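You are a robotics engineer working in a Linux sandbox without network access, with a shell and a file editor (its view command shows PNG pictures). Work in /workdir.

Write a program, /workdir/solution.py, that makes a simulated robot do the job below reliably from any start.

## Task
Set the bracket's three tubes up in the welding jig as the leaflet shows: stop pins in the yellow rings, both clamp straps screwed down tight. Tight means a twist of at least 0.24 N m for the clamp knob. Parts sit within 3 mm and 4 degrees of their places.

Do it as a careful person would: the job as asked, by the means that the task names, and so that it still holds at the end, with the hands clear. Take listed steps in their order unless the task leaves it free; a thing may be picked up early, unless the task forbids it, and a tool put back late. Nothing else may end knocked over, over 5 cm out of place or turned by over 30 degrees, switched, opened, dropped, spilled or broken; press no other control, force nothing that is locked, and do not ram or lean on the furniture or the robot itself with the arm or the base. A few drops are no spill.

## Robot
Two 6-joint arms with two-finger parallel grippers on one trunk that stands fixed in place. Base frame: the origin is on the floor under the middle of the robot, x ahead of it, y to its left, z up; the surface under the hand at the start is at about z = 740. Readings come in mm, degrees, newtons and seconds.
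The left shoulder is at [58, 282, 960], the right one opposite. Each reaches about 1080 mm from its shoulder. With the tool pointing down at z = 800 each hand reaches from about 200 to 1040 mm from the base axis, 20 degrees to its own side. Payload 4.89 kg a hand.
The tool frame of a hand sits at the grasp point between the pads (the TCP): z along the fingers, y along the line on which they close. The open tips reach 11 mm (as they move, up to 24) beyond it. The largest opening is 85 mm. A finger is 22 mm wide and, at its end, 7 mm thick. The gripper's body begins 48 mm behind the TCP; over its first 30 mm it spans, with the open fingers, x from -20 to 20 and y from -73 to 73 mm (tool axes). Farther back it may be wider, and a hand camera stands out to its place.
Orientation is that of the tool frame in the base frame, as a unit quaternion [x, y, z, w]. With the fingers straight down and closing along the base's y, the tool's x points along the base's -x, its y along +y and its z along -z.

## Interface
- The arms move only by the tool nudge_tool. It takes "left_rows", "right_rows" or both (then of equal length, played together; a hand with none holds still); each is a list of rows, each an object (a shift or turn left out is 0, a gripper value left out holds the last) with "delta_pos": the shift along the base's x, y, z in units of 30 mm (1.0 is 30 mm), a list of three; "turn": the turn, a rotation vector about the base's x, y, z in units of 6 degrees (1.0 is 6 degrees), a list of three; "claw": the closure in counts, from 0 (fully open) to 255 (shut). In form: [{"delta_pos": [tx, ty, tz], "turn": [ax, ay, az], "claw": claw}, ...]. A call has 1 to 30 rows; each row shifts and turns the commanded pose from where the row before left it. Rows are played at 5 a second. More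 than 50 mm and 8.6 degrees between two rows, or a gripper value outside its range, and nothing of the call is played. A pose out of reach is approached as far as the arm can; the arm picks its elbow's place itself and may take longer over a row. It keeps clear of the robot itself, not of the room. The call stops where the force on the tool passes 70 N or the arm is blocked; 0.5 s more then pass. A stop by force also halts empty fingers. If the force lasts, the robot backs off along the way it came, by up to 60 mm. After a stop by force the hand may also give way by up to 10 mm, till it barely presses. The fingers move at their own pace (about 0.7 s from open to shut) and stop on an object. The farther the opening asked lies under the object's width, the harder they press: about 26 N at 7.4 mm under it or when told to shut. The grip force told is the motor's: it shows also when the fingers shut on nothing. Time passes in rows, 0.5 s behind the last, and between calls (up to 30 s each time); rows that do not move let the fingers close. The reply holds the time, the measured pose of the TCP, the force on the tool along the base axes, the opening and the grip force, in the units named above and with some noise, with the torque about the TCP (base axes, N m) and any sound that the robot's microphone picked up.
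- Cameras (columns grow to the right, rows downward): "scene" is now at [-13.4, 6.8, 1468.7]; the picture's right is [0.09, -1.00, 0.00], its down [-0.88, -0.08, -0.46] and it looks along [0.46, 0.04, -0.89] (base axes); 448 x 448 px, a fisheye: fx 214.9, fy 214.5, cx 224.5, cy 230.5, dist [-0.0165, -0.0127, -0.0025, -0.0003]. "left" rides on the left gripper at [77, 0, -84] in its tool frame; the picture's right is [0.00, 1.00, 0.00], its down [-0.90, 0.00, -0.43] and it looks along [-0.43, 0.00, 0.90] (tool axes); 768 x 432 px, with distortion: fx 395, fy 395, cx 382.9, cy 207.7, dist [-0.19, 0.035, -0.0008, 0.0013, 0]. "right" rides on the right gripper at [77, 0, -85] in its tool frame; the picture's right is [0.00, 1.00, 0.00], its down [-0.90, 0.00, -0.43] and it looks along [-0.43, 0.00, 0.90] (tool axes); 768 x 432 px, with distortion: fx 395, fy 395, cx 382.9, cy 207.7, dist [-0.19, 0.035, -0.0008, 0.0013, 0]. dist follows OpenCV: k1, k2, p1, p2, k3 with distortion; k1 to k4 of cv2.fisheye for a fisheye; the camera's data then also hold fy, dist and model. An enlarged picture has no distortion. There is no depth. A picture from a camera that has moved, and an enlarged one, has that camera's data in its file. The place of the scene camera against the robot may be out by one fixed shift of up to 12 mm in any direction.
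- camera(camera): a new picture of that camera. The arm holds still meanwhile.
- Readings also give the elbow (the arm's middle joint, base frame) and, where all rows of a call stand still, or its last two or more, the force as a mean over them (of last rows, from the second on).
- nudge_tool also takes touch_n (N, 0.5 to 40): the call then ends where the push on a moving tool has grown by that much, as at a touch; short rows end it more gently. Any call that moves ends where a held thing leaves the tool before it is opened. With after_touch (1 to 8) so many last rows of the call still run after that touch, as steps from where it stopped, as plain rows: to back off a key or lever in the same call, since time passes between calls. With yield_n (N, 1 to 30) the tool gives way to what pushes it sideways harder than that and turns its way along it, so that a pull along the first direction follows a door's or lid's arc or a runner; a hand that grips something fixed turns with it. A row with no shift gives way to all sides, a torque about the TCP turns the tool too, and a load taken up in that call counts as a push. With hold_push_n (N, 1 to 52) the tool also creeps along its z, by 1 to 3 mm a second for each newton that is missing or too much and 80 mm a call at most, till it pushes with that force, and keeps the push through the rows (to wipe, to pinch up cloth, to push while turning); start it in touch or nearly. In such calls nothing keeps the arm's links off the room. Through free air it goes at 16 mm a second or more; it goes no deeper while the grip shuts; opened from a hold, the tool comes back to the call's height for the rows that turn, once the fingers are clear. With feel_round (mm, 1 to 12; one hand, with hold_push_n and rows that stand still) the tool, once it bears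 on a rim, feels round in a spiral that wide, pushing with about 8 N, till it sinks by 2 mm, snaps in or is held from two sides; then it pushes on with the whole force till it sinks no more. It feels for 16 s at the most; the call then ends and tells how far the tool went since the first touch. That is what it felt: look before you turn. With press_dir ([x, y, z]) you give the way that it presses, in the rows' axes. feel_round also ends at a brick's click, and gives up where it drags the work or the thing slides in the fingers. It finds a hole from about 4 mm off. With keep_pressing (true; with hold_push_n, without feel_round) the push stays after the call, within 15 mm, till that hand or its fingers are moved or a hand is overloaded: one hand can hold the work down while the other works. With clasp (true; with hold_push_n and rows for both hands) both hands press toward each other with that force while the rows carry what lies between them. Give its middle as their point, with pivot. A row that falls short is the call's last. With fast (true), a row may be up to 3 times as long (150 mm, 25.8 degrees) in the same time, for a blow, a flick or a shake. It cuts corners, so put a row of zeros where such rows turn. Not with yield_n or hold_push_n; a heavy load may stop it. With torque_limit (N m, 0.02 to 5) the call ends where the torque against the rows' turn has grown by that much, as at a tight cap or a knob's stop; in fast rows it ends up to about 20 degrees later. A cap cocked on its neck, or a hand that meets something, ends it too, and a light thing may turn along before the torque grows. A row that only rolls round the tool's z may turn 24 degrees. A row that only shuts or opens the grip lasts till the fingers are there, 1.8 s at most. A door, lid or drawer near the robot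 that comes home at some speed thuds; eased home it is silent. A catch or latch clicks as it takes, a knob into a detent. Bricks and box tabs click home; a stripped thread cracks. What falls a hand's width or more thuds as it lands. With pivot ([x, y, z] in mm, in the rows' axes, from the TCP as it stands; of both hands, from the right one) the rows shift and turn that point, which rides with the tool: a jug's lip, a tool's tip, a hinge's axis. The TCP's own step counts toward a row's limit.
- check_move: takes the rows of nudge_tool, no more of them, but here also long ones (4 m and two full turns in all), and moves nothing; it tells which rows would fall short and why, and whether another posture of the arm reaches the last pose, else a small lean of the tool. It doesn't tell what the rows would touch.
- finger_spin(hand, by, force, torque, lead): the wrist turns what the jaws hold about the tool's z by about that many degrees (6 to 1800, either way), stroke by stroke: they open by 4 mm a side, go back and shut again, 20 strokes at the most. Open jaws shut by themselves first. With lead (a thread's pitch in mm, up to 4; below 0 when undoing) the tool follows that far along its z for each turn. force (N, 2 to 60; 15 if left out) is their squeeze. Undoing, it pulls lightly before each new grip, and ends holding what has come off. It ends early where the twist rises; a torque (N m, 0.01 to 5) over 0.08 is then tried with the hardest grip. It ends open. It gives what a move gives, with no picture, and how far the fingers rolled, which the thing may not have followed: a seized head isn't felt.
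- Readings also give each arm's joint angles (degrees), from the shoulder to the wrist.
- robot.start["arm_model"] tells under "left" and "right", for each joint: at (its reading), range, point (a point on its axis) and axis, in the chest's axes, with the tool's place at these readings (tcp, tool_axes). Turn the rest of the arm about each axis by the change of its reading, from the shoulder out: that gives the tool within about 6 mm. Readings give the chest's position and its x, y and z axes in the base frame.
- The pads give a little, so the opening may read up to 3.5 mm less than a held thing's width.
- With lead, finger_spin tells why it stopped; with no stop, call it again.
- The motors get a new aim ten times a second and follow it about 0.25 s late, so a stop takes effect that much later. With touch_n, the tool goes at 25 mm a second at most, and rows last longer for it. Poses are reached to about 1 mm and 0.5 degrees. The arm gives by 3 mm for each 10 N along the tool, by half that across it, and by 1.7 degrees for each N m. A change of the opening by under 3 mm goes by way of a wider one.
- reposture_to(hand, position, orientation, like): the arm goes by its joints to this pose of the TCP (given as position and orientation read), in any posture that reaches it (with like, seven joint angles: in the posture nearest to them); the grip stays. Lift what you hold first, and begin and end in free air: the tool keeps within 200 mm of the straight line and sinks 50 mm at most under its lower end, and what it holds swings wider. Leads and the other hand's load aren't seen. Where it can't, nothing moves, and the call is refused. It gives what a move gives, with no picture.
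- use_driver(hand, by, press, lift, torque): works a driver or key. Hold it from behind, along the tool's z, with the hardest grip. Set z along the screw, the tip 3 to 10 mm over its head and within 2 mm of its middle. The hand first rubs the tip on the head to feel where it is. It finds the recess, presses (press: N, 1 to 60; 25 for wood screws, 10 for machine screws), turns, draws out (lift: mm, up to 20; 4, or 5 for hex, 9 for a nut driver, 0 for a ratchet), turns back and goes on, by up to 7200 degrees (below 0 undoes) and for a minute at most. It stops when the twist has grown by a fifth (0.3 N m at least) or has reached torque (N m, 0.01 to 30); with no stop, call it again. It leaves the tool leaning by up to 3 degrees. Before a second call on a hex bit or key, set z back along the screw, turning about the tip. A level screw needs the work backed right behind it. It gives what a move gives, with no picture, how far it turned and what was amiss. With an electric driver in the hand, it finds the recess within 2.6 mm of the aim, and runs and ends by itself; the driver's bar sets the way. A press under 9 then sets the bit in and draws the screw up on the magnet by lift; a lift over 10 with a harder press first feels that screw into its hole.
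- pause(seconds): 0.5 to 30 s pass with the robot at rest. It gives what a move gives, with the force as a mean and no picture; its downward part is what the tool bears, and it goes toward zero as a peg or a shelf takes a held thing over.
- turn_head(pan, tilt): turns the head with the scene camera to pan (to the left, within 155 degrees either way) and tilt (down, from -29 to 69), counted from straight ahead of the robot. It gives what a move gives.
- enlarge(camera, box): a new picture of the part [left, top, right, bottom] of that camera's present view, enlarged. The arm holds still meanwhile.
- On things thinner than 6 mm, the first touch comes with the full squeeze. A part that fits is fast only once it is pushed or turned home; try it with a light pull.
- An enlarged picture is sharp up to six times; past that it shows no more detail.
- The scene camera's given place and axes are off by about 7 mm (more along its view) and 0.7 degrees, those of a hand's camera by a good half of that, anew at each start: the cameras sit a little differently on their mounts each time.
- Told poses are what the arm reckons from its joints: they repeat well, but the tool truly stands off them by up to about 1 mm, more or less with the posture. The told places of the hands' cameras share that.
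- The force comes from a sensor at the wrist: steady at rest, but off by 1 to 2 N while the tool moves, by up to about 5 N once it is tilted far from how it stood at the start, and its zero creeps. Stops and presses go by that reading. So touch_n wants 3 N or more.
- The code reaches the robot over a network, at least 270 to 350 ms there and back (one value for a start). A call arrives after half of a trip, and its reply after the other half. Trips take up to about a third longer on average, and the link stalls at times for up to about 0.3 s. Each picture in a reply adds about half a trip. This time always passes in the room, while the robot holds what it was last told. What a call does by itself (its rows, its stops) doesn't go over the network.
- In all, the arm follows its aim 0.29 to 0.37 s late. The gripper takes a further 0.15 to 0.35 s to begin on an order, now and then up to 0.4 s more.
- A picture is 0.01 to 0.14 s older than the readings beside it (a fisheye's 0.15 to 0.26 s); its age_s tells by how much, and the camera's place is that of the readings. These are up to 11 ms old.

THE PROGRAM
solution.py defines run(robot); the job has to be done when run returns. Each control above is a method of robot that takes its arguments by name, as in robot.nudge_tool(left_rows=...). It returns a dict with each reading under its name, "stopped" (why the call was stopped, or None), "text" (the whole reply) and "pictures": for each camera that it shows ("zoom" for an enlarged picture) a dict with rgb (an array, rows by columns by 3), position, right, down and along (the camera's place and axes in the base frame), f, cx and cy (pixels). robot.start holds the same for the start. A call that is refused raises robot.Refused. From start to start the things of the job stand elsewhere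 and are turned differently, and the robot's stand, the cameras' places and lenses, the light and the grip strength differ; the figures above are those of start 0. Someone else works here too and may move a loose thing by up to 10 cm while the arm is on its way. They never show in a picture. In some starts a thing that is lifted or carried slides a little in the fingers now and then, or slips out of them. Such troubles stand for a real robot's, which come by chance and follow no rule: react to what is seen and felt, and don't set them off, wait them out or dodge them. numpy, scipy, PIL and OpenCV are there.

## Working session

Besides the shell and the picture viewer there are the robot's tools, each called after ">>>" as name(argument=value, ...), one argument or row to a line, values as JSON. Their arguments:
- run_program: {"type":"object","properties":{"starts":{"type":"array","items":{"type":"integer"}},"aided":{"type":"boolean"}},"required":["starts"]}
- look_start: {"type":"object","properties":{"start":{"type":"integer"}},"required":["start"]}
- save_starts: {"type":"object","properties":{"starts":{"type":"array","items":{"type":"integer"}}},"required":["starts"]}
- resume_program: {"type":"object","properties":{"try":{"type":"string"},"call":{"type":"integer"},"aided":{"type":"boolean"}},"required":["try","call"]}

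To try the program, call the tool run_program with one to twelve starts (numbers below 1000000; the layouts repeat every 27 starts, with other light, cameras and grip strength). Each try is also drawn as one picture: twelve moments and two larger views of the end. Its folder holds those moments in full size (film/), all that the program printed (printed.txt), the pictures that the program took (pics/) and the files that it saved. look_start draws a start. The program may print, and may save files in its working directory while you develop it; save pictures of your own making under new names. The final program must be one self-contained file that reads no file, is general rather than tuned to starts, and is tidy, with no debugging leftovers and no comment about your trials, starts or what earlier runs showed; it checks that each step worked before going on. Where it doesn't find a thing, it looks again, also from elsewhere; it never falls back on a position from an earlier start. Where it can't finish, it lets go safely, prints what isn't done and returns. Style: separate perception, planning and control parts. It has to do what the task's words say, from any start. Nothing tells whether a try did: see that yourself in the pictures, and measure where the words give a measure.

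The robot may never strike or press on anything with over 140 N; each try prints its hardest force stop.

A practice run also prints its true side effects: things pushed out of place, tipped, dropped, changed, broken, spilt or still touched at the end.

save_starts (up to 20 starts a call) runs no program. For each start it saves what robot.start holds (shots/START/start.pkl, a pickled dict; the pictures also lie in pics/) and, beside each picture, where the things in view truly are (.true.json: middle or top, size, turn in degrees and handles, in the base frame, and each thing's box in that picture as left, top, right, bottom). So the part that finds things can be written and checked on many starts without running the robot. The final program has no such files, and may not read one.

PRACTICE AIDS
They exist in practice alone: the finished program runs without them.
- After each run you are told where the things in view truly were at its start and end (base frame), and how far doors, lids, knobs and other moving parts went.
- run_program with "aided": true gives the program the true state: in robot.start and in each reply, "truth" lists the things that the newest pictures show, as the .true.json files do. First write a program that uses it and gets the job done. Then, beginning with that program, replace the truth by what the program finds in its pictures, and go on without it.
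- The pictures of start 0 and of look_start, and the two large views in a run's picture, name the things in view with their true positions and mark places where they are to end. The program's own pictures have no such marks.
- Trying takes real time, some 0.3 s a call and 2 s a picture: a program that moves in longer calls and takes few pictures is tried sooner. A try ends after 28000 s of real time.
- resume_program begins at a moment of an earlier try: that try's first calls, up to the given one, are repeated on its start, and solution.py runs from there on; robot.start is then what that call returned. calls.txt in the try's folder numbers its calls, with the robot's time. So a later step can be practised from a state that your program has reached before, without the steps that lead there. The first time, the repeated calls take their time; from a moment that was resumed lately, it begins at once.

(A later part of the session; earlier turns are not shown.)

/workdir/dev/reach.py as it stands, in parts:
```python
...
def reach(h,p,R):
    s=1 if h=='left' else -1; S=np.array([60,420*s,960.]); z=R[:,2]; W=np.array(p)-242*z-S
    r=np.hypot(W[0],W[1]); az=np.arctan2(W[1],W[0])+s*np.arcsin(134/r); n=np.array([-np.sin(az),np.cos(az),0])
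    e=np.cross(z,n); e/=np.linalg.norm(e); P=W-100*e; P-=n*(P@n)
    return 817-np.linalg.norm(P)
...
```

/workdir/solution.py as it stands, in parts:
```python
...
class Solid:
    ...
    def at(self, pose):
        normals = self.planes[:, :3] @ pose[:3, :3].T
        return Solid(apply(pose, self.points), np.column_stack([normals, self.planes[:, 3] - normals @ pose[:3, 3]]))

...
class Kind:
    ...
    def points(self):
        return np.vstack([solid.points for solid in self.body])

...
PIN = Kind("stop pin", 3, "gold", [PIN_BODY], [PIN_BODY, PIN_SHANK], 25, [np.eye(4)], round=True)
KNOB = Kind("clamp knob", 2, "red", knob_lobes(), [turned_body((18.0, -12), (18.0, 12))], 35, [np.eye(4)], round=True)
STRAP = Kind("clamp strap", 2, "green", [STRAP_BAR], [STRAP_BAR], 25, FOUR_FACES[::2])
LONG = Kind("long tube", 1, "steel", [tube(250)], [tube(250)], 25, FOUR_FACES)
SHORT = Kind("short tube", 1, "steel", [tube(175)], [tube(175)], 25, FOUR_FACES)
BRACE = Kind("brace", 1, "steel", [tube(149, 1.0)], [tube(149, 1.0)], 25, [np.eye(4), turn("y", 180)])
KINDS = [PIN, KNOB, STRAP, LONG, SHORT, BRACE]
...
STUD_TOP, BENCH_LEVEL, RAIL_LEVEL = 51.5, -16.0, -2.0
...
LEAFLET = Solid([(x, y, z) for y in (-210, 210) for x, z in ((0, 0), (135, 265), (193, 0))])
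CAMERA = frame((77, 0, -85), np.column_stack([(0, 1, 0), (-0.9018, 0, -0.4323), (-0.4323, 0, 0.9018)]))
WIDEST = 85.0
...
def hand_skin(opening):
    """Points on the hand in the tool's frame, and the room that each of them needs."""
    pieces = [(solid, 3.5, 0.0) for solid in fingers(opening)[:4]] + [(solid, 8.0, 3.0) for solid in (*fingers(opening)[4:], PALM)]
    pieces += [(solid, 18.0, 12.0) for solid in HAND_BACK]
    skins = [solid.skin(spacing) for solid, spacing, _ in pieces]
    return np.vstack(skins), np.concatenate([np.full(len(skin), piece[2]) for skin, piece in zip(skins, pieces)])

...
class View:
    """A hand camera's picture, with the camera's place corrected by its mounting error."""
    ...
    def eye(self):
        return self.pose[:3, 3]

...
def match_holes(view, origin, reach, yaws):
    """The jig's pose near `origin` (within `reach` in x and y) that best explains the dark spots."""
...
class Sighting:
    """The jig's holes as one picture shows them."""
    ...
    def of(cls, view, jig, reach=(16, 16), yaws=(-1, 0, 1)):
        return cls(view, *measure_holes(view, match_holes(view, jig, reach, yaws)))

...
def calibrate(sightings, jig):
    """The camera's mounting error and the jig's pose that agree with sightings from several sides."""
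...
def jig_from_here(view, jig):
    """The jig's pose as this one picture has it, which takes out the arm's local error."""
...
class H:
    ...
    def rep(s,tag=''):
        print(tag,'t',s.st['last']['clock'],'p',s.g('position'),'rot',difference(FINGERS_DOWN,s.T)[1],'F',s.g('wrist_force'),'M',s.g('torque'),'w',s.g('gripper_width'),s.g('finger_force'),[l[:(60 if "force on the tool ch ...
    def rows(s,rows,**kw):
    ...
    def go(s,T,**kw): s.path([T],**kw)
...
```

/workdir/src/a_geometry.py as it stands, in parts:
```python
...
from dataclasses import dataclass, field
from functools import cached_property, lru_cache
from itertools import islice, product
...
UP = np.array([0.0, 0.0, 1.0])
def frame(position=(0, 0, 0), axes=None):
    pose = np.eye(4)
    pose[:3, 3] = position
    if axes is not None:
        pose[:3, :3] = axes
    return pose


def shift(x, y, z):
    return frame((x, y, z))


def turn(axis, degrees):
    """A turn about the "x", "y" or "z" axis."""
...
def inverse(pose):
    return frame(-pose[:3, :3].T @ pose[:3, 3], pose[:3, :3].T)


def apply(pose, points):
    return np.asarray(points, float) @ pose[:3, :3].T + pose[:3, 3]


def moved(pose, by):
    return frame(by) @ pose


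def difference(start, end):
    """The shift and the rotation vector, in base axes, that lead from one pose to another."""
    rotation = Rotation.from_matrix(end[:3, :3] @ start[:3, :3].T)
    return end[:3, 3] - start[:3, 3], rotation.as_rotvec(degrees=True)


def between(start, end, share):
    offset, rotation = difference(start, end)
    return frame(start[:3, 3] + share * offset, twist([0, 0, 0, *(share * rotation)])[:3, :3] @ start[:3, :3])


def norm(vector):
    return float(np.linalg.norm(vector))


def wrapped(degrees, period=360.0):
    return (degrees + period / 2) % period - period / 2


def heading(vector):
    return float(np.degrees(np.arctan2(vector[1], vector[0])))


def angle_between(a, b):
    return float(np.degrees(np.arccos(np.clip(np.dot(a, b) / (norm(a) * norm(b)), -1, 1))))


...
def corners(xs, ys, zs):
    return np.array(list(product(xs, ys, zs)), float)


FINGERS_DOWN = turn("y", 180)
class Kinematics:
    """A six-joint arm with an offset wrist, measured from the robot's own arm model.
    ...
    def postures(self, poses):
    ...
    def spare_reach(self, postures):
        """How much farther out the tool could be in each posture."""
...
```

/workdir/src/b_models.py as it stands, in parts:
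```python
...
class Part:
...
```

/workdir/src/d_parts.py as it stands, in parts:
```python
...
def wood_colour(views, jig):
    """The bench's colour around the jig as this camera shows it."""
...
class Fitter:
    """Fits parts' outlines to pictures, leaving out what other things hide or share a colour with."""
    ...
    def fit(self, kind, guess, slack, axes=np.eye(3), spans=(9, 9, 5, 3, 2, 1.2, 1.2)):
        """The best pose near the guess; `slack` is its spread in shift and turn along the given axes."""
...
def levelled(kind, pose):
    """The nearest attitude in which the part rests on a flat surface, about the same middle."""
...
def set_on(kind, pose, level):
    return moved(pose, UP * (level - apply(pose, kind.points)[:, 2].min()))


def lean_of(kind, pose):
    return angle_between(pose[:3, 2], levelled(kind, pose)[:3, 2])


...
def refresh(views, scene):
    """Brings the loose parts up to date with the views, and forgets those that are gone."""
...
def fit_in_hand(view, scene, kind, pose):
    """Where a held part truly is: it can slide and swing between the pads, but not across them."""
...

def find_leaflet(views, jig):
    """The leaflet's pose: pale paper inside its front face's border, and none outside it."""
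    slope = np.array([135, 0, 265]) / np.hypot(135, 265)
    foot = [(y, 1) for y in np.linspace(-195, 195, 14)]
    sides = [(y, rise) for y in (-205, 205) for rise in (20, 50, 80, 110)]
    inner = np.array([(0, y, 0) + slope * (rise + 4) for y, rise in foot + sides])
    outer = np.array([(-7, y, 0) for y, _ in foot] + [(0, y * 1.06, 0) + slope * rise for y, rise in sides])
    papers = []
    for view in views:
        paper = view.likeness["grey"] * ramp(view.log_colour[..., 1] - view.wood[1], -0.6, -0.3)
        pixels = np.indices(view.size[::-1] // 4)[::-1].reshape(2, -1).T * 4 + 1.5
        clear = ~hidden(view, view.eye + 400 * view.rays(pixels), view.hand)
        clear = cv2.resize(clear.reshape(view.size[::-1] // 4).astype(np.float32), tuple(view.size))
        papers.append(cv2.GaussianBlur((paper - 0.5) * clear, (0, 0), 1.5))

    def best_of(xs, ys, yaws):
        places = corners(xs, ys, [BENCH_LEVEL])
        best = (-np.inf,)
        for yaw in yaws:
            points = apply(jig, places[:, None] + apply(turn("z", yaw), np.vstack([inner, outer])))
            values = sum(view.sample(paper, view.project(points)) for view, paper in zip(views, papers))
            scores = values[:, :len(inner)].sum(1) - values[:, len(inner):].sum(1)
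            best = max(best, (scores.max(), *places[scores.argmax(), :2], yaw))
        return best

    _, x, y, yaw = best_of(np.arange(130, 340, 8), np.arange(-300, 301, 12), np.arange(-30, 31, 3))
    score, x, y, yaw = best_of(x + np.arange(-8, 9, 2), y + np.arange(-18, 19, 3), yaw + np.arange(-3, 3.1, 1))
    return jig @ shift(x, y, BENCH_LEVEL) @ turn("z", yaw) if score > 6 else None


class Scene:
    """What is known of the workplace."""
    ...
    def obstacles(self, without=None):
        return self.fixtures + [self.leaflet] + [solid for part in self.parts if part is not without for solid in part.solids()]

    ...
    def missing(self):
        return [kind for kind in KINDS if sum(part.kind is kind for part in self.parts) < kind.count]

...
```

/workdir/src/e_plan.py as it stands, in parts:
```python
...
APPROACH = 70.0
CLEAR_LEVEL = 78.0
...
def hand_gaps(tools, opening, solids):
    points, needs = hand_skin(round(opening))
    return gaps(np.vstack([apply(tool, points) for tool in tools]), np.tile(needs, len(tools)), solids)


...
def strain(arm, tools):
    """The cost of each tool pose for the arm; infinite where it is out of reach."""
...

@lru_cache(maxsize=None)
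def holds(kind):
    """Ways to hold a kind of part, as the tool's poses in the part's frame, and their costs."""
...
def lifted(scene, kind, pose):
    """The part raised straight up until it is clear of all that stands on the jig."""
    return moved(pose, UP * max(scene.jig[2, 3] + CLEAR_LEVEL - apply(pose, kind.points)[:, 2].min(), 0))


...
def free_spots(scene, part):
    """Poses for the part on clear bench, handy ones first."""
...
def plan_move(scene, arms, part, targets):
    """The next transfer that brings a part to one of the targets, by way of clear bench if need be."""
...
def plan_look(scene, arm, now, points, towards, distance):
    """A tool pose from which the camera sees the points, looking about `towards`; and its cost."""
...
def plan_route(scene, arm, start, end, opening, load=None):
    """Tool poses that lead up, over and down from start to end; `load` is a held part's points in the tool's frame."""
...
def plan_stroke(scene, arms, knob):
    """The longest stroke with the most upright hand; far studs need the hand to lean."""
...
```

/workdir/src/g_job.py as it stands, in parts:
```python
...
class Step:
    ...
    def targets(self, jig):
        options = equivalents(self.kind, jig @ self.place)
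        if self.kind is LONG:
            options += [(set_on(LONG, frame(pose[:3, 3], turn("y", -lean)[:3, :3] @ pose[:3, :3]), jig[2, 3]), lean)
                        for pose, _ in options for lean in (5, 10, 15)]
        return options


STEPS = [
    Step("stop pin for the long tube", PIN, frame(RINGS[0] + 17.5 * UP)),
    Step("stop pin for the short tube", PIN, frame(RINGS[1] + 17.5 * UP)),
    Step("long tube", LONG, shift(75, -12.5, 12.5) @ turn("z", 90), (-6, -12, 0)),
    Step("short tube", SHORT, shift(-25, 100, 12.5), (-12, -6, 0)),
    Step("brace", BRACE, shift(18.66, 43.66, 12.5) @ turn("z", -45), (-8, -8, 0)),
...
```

```bash
cd /workdir && cat > src/f_control.py <<'EOF'


# ======================================================================================
# Control: moving, feeling, gripping and screwing
# ======================================================================================

TIGHT = 0.42
THREAD_PITCH = 1.25


class Mishap(Exception):
    """Something did not go as planned; the job looks again and has another try."""


class Link:
    """The robot and its newest readings."""

    def __init__(self, robot):
        self.robot, self.readings = robot, robot.start

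    def nudge(self, hand, rows, **options):
        try:
            self.readings = self.robot.nudge_tool(**{hand + "_rows": rows}, **options)
        except self.robot.Refused as refusal:
            raise Mishap(f"a move was refused ({refusal})") from refusal
        return self.readings["stopped"]


class Arm:
    def __init__(self, link, name):
        self.link, self.name = link, name
        start = link.robot.start
        self.kinematics = Kinematics(start["arm_model"][name], np.array(start["chest position"]))
        self.mount, self.wood = np.eye(4), None
        self.load = None

    def reading(self, name):
        return np.array(self.link.readings[f"{self.name}_{name}"], float)

    @property
    def pose(self):
        return frame(self.reading("position"), Rotation.from_quat(self.reading("orientation")).as_matrix())

    @property
    def opening(self):
        return float(self.reading("gripper_width"))

    def look(self):
        picture = self.link.robot.camera(camera=self.name)["pictures"][self.name]
        return View(picture, self.mount, self.pose, self.opening, self.wood)

    def play(self, rows, **options):
        """Plays the rows and returns why they were stopped, if they were."""
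        stopped = None
        while rows and not stopped:
            stopped, rows = self.link.nudge(self.name, rows[:30], **options), rows[30:]
            if self.load is not None and not self.load.held:
                raise Mishap(f"the {self.load.kind.name} slipped out of the fingers")
        return stopped

    def rows_along(self, poses, stride):
        rows, last = [], self.pose
        for pose in poses:
            offset, rotation = difference(last, pose)
            count = int(max(norm(offset) // stride, norm(rotation) // 8.4)) + 1
            rows += [{"delta_pos": list(offset / count / 30), "turn": list(rotation / count / 6)}] * count
            last = pose
        return rows

    def follow(self, poses, opening=None):
        """Goes through free air along the poses."""
        rows = self.rows_along(poses, 40) + [{}]
        if opening is not None:
            rows[0] = {**rows[0], "claw": claw_for(opening)}
        stopped = self.play(rows)
        offset, rotation = difference(self.pose, poses[-1])
        if stopped or norm(offset) > 8 or norm(rotation) > 4:
            raise Mishap(f"the {self.name} arm did not get where it should ({stopped or 'it fell short'})")

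    def settle(self, pose):
        for _ in range(3):
            offset, rotation = difference(self.pose, pose)
            if norm(offset) < 0.3 and norm(rotation) < 0.3:
                break
            self.follow([pose])

    def feel(self, pose, force=5.0):
        """Goes slowly toward the pose and tells whether it touched something on the way."""
        return bool(self.play(self.rows_along([pose], 4), touch_n=force))

    def feel_round(self, radius):
        self.play([{}] * 3, hold_push_n=7, feel_round=radius, press_dir=[0, 0, -1])

    def set_opening(self, opening):
        self.play([{"claw": claw_for(opening)}])

    def twist_about(self, centre):
        """The torque on the hand about the upright line through the centre."""
        lever = (self.pose[:3, 3] - centre) / 1000
        return float((self.reading("torque") + np.cross(lever, self.reading("wrist_force")))[2])


def claw_for(opening):
    return int(np.clip(round(255 - 3 * opening), 0, 255))


class Load:
    """A part in a hand."""

    def __init__(self, arm, kind, pose):
        self.arm, self.kind, self.grip = arm, kind, arm.opening
        self.pose = pose

    @property
    def pose(self):
        return self.arm.pose @ self.in_hand

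    @pose.setter
    def pose(self, pose):
        self.in_hand = inverse(self.arm.pose) @ pose

    @property
    def held(self):
        return self.arm.opening > max(self.grip - 12, 4)

    def tool_for(self, pose):
        return pose @ inverse(self.in_hand)

    def settle(self, pose):
        self.arm.settle(self.tool_for(pose))

    def feel(self, pose, force=5.0):
        return self.arm.feel(self.tool_for(pose), force)

    def height_over(self, pose):
        return self.pose[2, 3] - pose[2, 3]


def take(arm, kind, tool, pose, least_width):
    """Closes in along the fingers and grips the part, which should then be at `pose`."""
    along = tool[:3, 2]
    arm.settle(moved(tool, -APPROACH * along))
    if arm.feel(tool, 4.0):
        if (tool[:3, 3] - arm.pose[:3, 3]) @ along > 3:
            raise Mishap(f"the fingers met something on their way to the {kind.name}")
        arm.follow([moved(arm.pose, 0.7 * UP)])
    arm.set_opening(0)
    if not least_width <= arm.opening <= kind.width + 4:
        raise Mishap(f"the fingers shut to {arm.opening:.0f} mm, which is not the {kind.name}")
    across = arm.pose[:3, 1]
    arm.load = Load(arm, kind, moved(pose, across * (across @ (arm.pose[:3, 3] - tool[:3, 3]))))
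    if arm.feel(moved(arm.pose, 16 * UP), 15.0):
        raise Mishap(f"the {kind.name} does not come up freely")


def let_go(arm):
    """Opens the fingers a little and draws them back along their length."""
    arm.load = None
    arm.set_opening(max(arm.opening, 25) + 9)
    arm.feel(arm.pose @ shift(0, 0, -25), 10.0)
    arm.follow([arm.pose @ shift(0, 0, -30)])


def set_down(load, pose):
    """Lowers the part onto the bench."""
    if not load.feel(moved(pose, -15 * UP)):
        raise Mishap(f"the {load.kind.name} found no support")


def lay_tube(load, goal, aside, jig):
    """Lowers a tube beside its place and slides it against the stops both ways."""
    load.settle(moved(goal, aside + 40 * UP))
    load.feel(moved(goal, aside - 8 * UP), 6.0)
    if load.height_over(goal) > 2.5:
        load.feel(moved(goal, aside - 3 * UP), 14.0)
        if load.height_over(goal) > 5:
            raise Mishap(f"the {load.kind.name} came down on something")
    ways = [jig[:3, 0], jig[:3, 1]][::-1 if load.kind is SHORT else 1]
    for way, rise in zip(ways + ways[:1], (0.6, 0, 0)):
        level = frame(load.pose[:3, 3] + rise * UP, goal[:3, :3])
        load.settle(moved(level, -0.8 * sum(other for other in ways if other is not way)))
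        ahead = (goal[:3, 3] - load.pose[:3, 3]) @ way
        if not load.feel(moved(load.pose, (max(ahead, 0) + 14) * way), 7.0):
            raise Mishap(f"the {load.kind.name} met no stop")
    load.feel(moved(load.pose, -2 * UP), 4.0)


def insert(load, goal, aside, free_height):
    """Lowers a pin into its hole, or a strap or knob over its stud; they meet at `free_height` over the goal."""
    start = moved(goal, (free_height + 3) * UP)
    if load.feel(moved(start, aside)):
        raise Mishap(f"the {load.kind.name} came down on something")
    if np.any(aside):
        load.feel(start, 8.0)
    load.settle(start)
    load.feel(moved(goal, -2 * UP))
    if load.height_over(goal) > 3:
        load.arm.feel_round(4)
    if load.height_over(goal) > 3:
        raise Mishap(f"the {load.kind.name} stuck {load.height_over(goal):.0f} mm over its seat")


def screw_down(arm, stroke, centre):
    """Turns the knob stroke by stroke until it is tight; the open fingers are round it already."""
    def tool(spin):
        return frame(centre - UP * THREAD_PITCH * (turned + now - spin) / 360) @ turn("z", spin) @ stroke.hold

    def arc(end):
        return [tool(spin) for spin in np.linspace(now, end, int(abs(end - now) // 8) + 2)[1:]]

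    def spin_near(spin):
        return spin + wrapped(heading((arm.pose @ inverse(stroke.hold))[:3, 0]) - spin)

    turned, now, careful, gripping = 0.0, spin_near((stroke.first + stroke.last) / 2), 0, False
    while turned < 4000:
        if now - stroke.last < 6 or not gripping:
            arm.set_opening(KNOB.width + 11)
            back = arm.pose[2, 3] - tool(now)[2, 3]
            arm.follow([moved(pose, UP * (tool(now)[2, 3] - pose[2, 3])) for pose in arc(stroke.first)])
            now, rest = stroke.first, arm.twist_about(centre)
            arm.set_opening(0)
            gripping = abs(arm.opening - KNOB.width) < 4
            if not gripping:
                raise Mishap("the fingers missed the knob")
        if careful:
            end, careful = now - 5, careful - 1
            arm.play(arm.rows_along(arc(end), 40) + [{}])
        else:
            end = max(stroke.last, now - 224)
            careful = 12 * bool(arm.play(arm.rows_along(arc(end), 40), torque_limit=0.15))
        reached = spin_near((now + end) / 2)
        turned, now = turned + now - reached, reached
        torque = arm.twist_about(centre) - rest
        trace(f"turned {turned:.0f} torque {torque:.2f} careful {careful} F {arm.reading('wrist_force')} w {arm.opening}")
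        if torque > TIGHT:
            return
        careful = max(careful, int(torque > 0.15))
    raise Mishap("the knob turns without getting tight")
EOF
cat >> src/g_job.py <<'EOF'
FREE_HEIGHTS = {PIN: 14.0, STRAP: STUD_TOP - 25, KNOB: STUD_TOP - 40}
SCREWED_DOWN = 7.0
TRIES = 8


class Job:
    def __init__(self, robot):
        link = Link(robot)
        self.arms = {name: Arm(link, name) for name in ("right", "left")}
        self.reach = {name: arm.kinematics for name, arm in self.arms.items()}
        self.arm = self.arms["left"]
        self.scene = Scene(shift(850, 20, 756))
        self.done = {}
        self.last_seen = None

    # ---- getting about

    def travel(self, tool, opening=None):
        arm = self.arm
        load = None if arm.load is None else apply(arm.load.in_hand, arm.load.kind.skin)
        route = plan_route(self.scene, arm.kinematics, arm.pose, tool, max(arm.opening, opening or 0), load)
        if route is None:
            raise Mishap("there is no way past the leaflet")
        arm.follow(route, opening)

    def park(self):
        side = np.sign(self.arm.kinematics.shoulder[1])
        self.travel(moved(FINGERS_DOWN, (560, side * 500, 1080)), WIDEST)

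    def use(self, hand):
        """Makes this the working arm; the other waits at its side."""
        if self.arm.name != hand:
            self.park()
            self.arm = self.arms[hand]
        return self.arm

    # ---- looking

    def find_jig(self):
        for place in ((680, -60, 1120), (660, 60, 1100), (720, -160, 1100), (760, 0, 1060)):
            self.travel(moved(turn("z", 10) @ FINGERS_DOWN, place), WIDEST)
            view = self.arm.look()
            jig = match_holes(view, self.scene.jig, (180, 220), range(-20, 21, 2))
            if len(Sighting.of(view, jig).places) >= 8:
                self.scene = Scene(jig)
                return
        raise Mishap("the jig is not to be seen")

    def calibrate_camera(self):
        """Looks at the jig from five sides to learn how the working arm's camera sits; returns the jig and the views."""
        arm, jig = self.arm, self.scene.jig
        sightings = []
        for tool in calibration_poses(arm.kinematics, jig):
            self.travel(tool, WIDEST)
            sightings.append(Sighting.of(arm.look(), jig))
        sightings = [sighting for sighting in sightings if len(sighting.places) >= 6]
        if len(sightings) < 3:
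            raise Mishap(f"the {arm.name} camera does not show the jig well enough")
        arm.mount, jig = calibrate(sightings, jig)
        views = [sighting.view for sighting in sightings]
        for view in views:
            view.pose = view.told @ arm.mount
        arm.wood = wood_colour(views, jig)
        for view in views:
            view.wood = arm.wood
        return jig, views

    def get_bearings(self):
        self.use("right")
        self.find_jig()
        first, views = self.calibrate_camera()
        self.scene = Scene(first)
        self.use("left")
        second, more = self.calibrate_camera()
        self.scene = Scene(between(first, second, 0.5))
        leaflet = find_leaflet(views + more, self.scene.jig)
        trace("jig", self.scene.jig[:3, 3], first[:3, 3] - second[:3, 3], "leaflet", None if leaflet is None else leaflet[:2, 3])
        if leaflet is not None:
            self.scene.leaflet = LEAFLET.at(leaflet)
        self.search(KINDS, apply(self.scene.jig, (0, 500, 0)), rounds=1)

    def look_over(self, points, distance, across, hand=None):
        """Two views of the points, from either side along `across`."""
        def looks(name):
            plans = [plan_look(self.scene, self.reach[name], self.arms[name].pose, points, side * across - UP, distance)
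                     for side in (0.5, -0.5)]
            return sorted(plans, key=lambda plan: plan[1])

        hands = [hand] if hand else list(self.arms)
        hand = min(hands, key=lambda name: sum(cost for _, cost in looks(name)) + 12 * (name != self.arm.name))
        views = []
        for tool, _ in looks(hand):
            if tool is not None:
                self.use(hand)
                self.travel(tool, WIDEST)
                view = self.arm.look()
                view.pose = self.scene.jig @ inverse(jig_from_here(view, self.scene.jig)) @ view.pose
                views.append(view)
        return views

    def inspect(self, kind, pose, hand=None, aslant=0):
        """Two close views of a part's place, from both its sides."""
        across = turn("z", aslant + (0 if kind.round else heading(pose[:3, 0])))[:3, 1]
        return self.look_over(apply(pose, kind.points), 170 + np.ptp(kind.points[:, 0]) / 5, across, hand)

    def search(self, kinds, near, rounds=2):
        """Looks over the bench piece by piece, from `near` outward, until none of these kinds is missing."""
        centres = apply(self.scene.jig, corners((-90, 150), (-380, 0, 380), [0]))
        centres = sorted(centres, key=lambda centre: norm((centre - near) * [0.3, 1, 0]))
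        for across, centre in product([np.array([0, 0.5, 0]), np.array([0.8, 0.3, 0])][:rounds], centres):
            if not set(kinds) & set(self.scene.missing()):
                return
            refresh(self.look_over(centre + corners((-125, 125), (-210, 210), [0]), 380, across), self.scene)
            trace("search", centre, [(p.kind.name[-5:], p.centre.round().tolist(), round(lean_of(p.kind, p.pose))) for p in self.scene.parts if not p.placed])

    def look_again(self, kind):
        """Finds a part that is no longer where it was: first close by, then all over the bench."""
        near = self.scene.jig[:3, 3] if self.last_seen is None else np.array([*self.last_seen[:2], self.scene.jig[2, 3]])
        if kind in self.scene.missing():
            refresh(self.look_over(near + corners((-90, 90), (-130, 130), [0]), 290, np.array([0, 0.8, 0])), self.scene)
        self.search([kind], near)

    # ---- one step

    def choose(self, step):
        """The loose part that is easiest to bring to the step's place, and the next transfer for it."""
        self.look_again(step.kind)
        options = [(part, plan_move(self.scene, self.reach, part, step.targets(self.scene.jig)))
                   for part in self.scene.parts if part.kind is step.kind and not part.placed]
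        if not options:
            raise Mishap(f"no {step.kind.name} is to be seen")
        return min(options, key=lambda option: np.inf if option[1] is None
                   else option[1].cost + 10 * (not option[1].final) + 2 * (option[1].hand != self.arm.name))

    def pick(self, step):
        """Takes a part for the step in hand; returns the transfer and where the part is to go."""
        part, plan = self.choose(step)
        self.last_seen = part.centre
        refresh(self.inspect(part.kind, part.pose, plan and plan.hand), self.scene)
        if part not in self.scene.parts:
            raise Mishap(f"the {part.kind.name} is no longer where it was")
        plan = plan_move(self.scene, self.reach, part, step.targets(self.scene.jig))
        if plan is None:
            raise Mishap(f"there is no way to grip the {part.kind.name}")
        arm, tool = self.use(plan.hand), plan.source @ plan.hold
        self.travel(tool @ shift(0, 0, -APPROACH), plan.opening)
        match = Fitter([arm.look()], self.scene, part).fit(part.kind, part.pose, [3, 3, 0.5, 0.01, 0.01, 3])
        trace("pick", part.kind.name, part.centre, round(lean_of(part.kind, part.pose)), plan.hand, plan.final, round(plan.cost, 1),
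              "tilt", round(angle_between(tool[:3, 2], -UP)), "corr", match.pose[:3, 3] - part.centre, round(match.share, 2), truth_error(part.kind, match.pose))
        if not match.good or norm(match.pose[:3, 3] - part.centre) > 5:
            raise Mishap(f"the {part.kind.name} has been moved")
        target = plan.target @ inverse(plan.source) @ part.pose
        self.scene.parts.remove(part)
        take(arm, part.kind, match.pose @ inverse(part.pose) @ tool, match.pose, part.kind.width - 4 if plan.final else 5)
        return plan, target

    def place(self, step, target):
        load, aside = self.arm.load, self.scene.jig[:3, :3] @ step.aside
        self.travel(load.tool_for(lifted(self.scene, step.kind, moved(target, aside))))
        view = self.arm.look()
        jig, before = jig_from_here(view, self.scene.jig), load.pose
        match = fit_in_hand(view, self.scene, step.kind, load.pose)
        if match.good:
            load.pose = match.pose
        trace("in hand", match.good, round(match.share, 2), *(np.round(v, 1) for v in difference(before, match.pose)), "jig", jig[:3, 3] - self.scene.jig[:3, 3], truth_error(step.kind, load.pose))
        goal = jig @ inverse(self.scene.jig) @ target
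        if step.kind.round:
            goal = frame(goal[:3, 3]) @ turn("z", heading(load.pose[:3, 0]))
        load.settle(lifted(self.scene, step.kind, moved(goal, aside)))
        if step.kind.colour == "steel":
            lay_tube(load, goal, aside, jig)
        else:
            insert(load, goal, aside, FREE_HEIGHTS[step.kind])
        trace("placed", load.pose[:3, 3] - goal[:3, 3], self.arm.reading("wrist_force"))
        let_go(self.arm)

    def put_aside(self, pose):
        load = self.arm.load
        self.travel(load.tool_for(lifted(self.scene, load.kind, pose)))
        set_down(load, pose)
        self.scene.parts.append(Part(load.kind, set_on(load.kind, levelled(load.kind, load.pose), self.scene.jig[2, 3] + BENCH_LEVEL)))
        let_go(self.arm)

    def tighten(self, knob):
        stroke = plan_stroke(self.scene, self.reach, knob)
        if stroke is None:
            raise Mishap("neither hand can turn the knob")
        arm = self.use(stroke.hand)
        hold = turn("z", (stroke.first + stroke.last) / 2) @ stroke.hold
        self.travel(frame(knob.centre) @ hold @ shift(0, 0, -APPROACH), KNOB.width + 11)
        centre = apply(jig_from_here(arm.look(), self.scene.jig) @ inverse(self.scene.jig), knob.centre)
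        arm.settle(frame(centre) @ hold @ shift(0, 0, -APPROACH))
        if arm.feel(frame(centre) @ hold, 4.0):
            raise Mishap("the fingers met something on their way to the knob")
        screw_down(arm, stroke, centre)
        let_go(arm)

    def sits(self, part, place):
        """Whether the pictures show the part at its place; a second pair of them has to confirm a no."""
        for aslant in (0, 50):
            match = fit_in_place(self.inspect(part.kind, place, aslant=aslant), self.scene, part, place)
            offset, rotation = difference(place, match.pose)
            trace("sits", part.kind.name, match.good, round(match.share, 2), offset, rotation, truth_error(part.kind, place))
            if match.good and norm(offset[:2]) < 2.6 and abs(offset[2]) < 3.5 and norm(rotation[:2]) < 6 and (part.kind.round or abs(rotation[2]) < 3):
                return True
        return False

    def do(self, step):
        place = self.scene.jig @ step.place
        part = next((part for part in self.scene.parts if part.placed and part not in self.done.values()), None)
        if part is None:
            plan, target = self.pick(step)
            if not plan.final:
                self.put_aside(target)
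                return
            self.place(step, target)
            part = Part(step.kind, place, placed=True)
            self.scene.parts.append(part)
            self.last_seen = part.centre
            if not self.sits(part, place):
                self.scene.parts.remove(part)
                raise Mishap(f"the {step.name} does not sit in its place")
        if step.kind is KNOB:
            self.tighten(part)
            part.pose = moved(place, -SCREWED_DOWN * UP)
            if not self.sits(part, part.pose):
                raise Mishap(f"the {step.name} is tight but not down on its strap")
        self.done[step] = part

    def recover(self):
        """Gets the working hand empty and clear of things, whatever it was doing."""
        arm, load = self.arm, self.arm.load
        if load is not None:
            self.last_seen = load.pose[:3, 3]
        if load is not None and load.held and not arm.feel(moved(arm.pose, 30 * UP), 15.0):
            spot = plan_set_down(self.scene, arm.kinematics, Part(load.kind, load.pose), load.in_hand)
            if spot is not None:
                self.put_aside(spot)
                return
            arm.feel(moved(arm.pose, -150 * UP))
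        if load is not None or apply(arm.pose, hand_skin(WIDEST)[0])[:, 2].min() < self.scene.jig[2, 3] + CLEAR_LEVEL - 20:
            let_go(arm)

    def attempt(self, action, finished):
        """Repeats an action, clearing up after each mishap, until it is finished or the tries are used up."""
        pending = False
        for _ in range(TRIES):
            try:
                if pending:
                    self.recover()
                pending = False
                if not finished():
                    action()
            except Mishap as mishap:
                print(f"Trouble: {mishap}.")
                pending = True
            if finished() and not pending:
                return True
        return False

    def run(self):
        if self.attempt(self.get_bearings, lambda: bool(self.scene.parts)):
            for step in STEPS:
                trace("==", step.name, self.arm.link.readings["clock"])
                if not self.attempt(partial(self.do, step), lambda: step in self.done):
                    break
        self.attempt(self.park, lambda: self.arm.pose[2, 3] > 1060)
        undone = [step.name for step in STEPS if step not in self.done]
        print("Not done: " + ", ".join(undone) + "." if undone else "The bracket is set up and both knobs are tight.")


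def run(robot):
    Job(robot).run()
EOF
sed -i 's/^from functools import cached_property, lru_cache/from functools import cached_property, lru_cache, partial/' src/a_geometry.py
python - <<'EOF'
s=open('/workdir/src/e_plan.py').read()
s=s.replace('''@lru_cache(maxsize=None)
def outlooks():''','''def plan_set_down(scene, arm, part, in_hand):
    """A pose on clear bench for a part that is in the hand already."""
    solids = scene.obstacles()
    for spot in islice(free_spots(scene, part), 40):
        poses = [frame(pose[:3, 3]) @ turn("z", spin) @ frame(axes=pose[:3, :3])
                 for pose in spot for spin in (range(0, 360, 30) if len(spot) == 1 and part.kind.round else (0,))]
        costs = strain(arm, np.array(poses) @ inverse(in_hand))
        best = poses[costs.argmin()]
        if costs.min() < 12 and (hand_gaps([best @ inverse(in_hand)], part.kind.width + 9, solids[1:]) > 4).all():
            return best
    return None


def calibration_poses(arm, jig):
    """Tool poses that show the jig from different sides and with the hand turned differently."""
    bearing, side = heading(jig[:3, 3] - arm.shoulder), np.sign(arm.shoulder[1])
    for yaw, tilt, distance in ((0, 0, 400), (0, 25, 250), (90 * side, -5, 300), (-90 * side, -5, 300), (-150 * side, -35, 330)):
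        attitude = turn("z", bearing + yaw) @ turn("y", -tilt) @ FINGERS_DOWN
        camera = attitude @ CAMERA @ turn("x", 7)
        posture = arm.postures(moved(attitude, jig[:3, 3] - distance * camera[:3, 2] - camera[:3, 3]))
        posture[1] -= max(15 - arm.spare_reach(posture), 0)
        yield arm.pose(posture)


@lru_cache(maxsize=None)
def outlooks():''')
open('/workdir/src/e_plan.py','w').write(s)
s=open('/workdir/src/d_parts.py').read()
s=s.replace('''def find_leaflet(''','''def fit_in_place(views, scene, part, place):
    """Where a part that should sit at its place truly is."""
    fitter = Fitter(views, scene, part)
    spins = (0, 24, 48) if part.kind is KNOB else (0,)
    slack = [5, 5, 3, 2, 2, 15 if part.kind is KNOB else 4]
    return max((fitter.fit(part.kind, place @ turn("z", spin), slack, spans=(6, 5, 3, 2, 1.2, 1.2)) for spin in spins),
               key=lambda match: match.score)


def find_leaflet(''')
open('/workdir/src/d_parts.py','w').write(s)
s=open('/workdir/src/f_control.py').read()
s=s.replace("            back = arm.pose[2, 3] - tool(now)[2, 3]\n","")
open('/workdir/src/f_control.py','w').write(s)
EOF
cat > dev/devtail.py <<'EOF'


# ---- development wrapper
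import pickle, traceback
np.set_printoptions(suppress=True, linewidth=250, precision=1)
DEV = {"log": [], "out": []}
NAMES_ = {'stop pin': PIN, 'clamp knob': KNOB, 'clamp strap': STRAP, 'long leg tube': LONG, 'short leg tube': SHORT, 'mitred brace': BRACE}
def trace(*a):
    DEV["out"].append(f"[{len(DEV['log'])}] " + " ".join(str(x) for x in a))
    if DEV.get("echo"): print(DEV["out"][-1])
def truth_error(kind, pose):
    c = [t for t in DEV.get("truth") or [] if NAMES_.get(t['name']) is kind]
    if not c: return ""
    X = apply(pose, (0, 0, -7)) if kind is PIN else pose[:3, 3]
    t = min(c, key=lambda t: norm(np.array(t['centre']) - X)); ctr = np.array(t['centre'], float); ctr[2] = np.mean(t['foot_top_z'])
    return f"TRUE-this {ctr - X} yaw {wrapped(t['yaw'] - heading(pose[:3, 0]), 180):.0f} tilt {t['tilt']}"
class Recorder:
    def __init__(s, robot): s.r = robot; s.start = robot.start; s.Refused = robot.Refused
    def __getattr__(s, name):
        def call(**kw):
            out = getattr(s.r, name)(**kw)
            if out.get("truth"): DEV["truth"] = out["truth"]
            DEV["log"].append((name, kw, {k: ({c: {a: b for a, b in p.items() if a != "rgb"} for c, p in v.items()} if k == "pictures" else v) for k, v in out.items()}))
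            if out.get("stopped") and "force on the tool changed" not in out["stopped"]: trace("STOP", out["stopped"][:200])
            return out
        return call
_print = print
def print(*a):
    if not DEV.get("echo"): trace("PRINT", *a)
    _print(*a)
def run(robot):
    try:
        Job(Recorder(robot)).run()
    except Exception:
        print(traceback.format_exc()[-1200:])
    finally:
        if not DEV.get("echo"):
            open("trace.txt", "w").write("\n".join(DEV["out"]) + "\n")
            pickle.dump(({k: v for k, v in robot.start.items() if k != "pictures"}, DEV["log"]), open("log.pkl", "wb"))
EOF
cat > dev/build.py <<'EOF'
import sys,glob,re
src=''.join(open(f).read() for f in sorted(glob.glob('/workdir/src/*.py')))
if 'final' in sys.argv:
    import ast
    drop=set()
    for n in ast.walk(ast.parse(src)):
        if isinstance(n,ast.Expr) and isinstance(n.value,ast.Call) and getattr(n.value.func,'id','')=='trace': drop|=set(range(n.lineno,n.end_lineno+1))
    src=''.join(l for i,l in enumerate(src.splitlines(True),1) if i not in drop)
else:
    src+=open('/workdir/dev/devtail.py').read()
    for a in sys.argv[1:]: src+=open(a).read()
open('/workdir/solution.py','w').write(src); print(len(src.splitlines()),'lines')
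EOF
python dev/build.py && python -c "import solution"
```

```text
1761 lines
```

>>> run_program(
  starts=[1],
  aided=true,
)

```text
start 1: the program ran to its end; ended at 505 s after 211 calls; force stops 0; side effects: none; picture: runs/016_start1/film.png
truly, at the start (base frame, mm): long leg tube middle [721.0, 145.0, 752.0], turned -5.0 degrees; short leg tube middle [939.0, 241.0, 752.0], turned 115.0 degrees; mitred brace middle [770.0, 368.0, 752.0], turned -166.0 degrees; stop pin middle [850.0, -249.0, 764.0], turned 18.0 degrees; stop pin middle [952.0, -203.0, 764.0], turned -112.0 degrees; stop pin middle [1020.0, -452.0, 764.0], turned -172.0 degrees; clamp strap middle [757.0, -278.0, 758.0], turned -9.0 degrees; clamp strap middle [764.0, -338.0, 758.0], turned 0.0 degrees; clamp knob middle [669.0, -89.0, 752.0], turned -129.0 degrees; clamp knob middle [645.0, -341.0, 752.0], turned 98.0 degrees
truly, at the end (base frame, mm): long leg tube middle [888.0, -64.0, 768.0], turned 90.0 degrees; short leg tube middle [939.0, 241.0, 752.0], turned 115.0 degrees; mitred brace middle [770.0, 368.0, 752.0], turned -166.0 degrees; stop pin middle [861.0, -330.0, 752.0], turned 8.0 degrees; stop pin middle [913.0, -126.0, 766.0], turned -104.0 degrees; stop pin middle [763.0, 75.0, 766.0], turned -127.0 degrees; clamp strap middle [757.0, -278.0, 758.0], turned -9.0 degrees; clamp strap middle [764.0, -338.0, 758.0], turned 0.0 degrees; clamp knob middle [669.0, -89.0, 752.0], turned -129.0 degrees; clamp knob middle [645.0, -341.0, 752.0], turned 98.0 degrees
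Trouble: the fingers shut to 0 mm, which is not the stop pin.
Trouble: the long tube does not sit in its place.
Trouble: the long tube is no longer where it was.
Trouble: the long tube is no longer where it was.
Trouble: the long tube is no longer where it was.
Trouble: the long tube is no longer where it was.
Trouble: the long tube is no longer where it was.
Trouble: the long tube is no longer where it was.
Trouble: the long tube is no longer where it was.
Not done: long tube, short tube, brace, stop pin for the brace, strap on the long tube, strap on the short tube, knob on the long tube's strap, knob on the short tube's strap.
```

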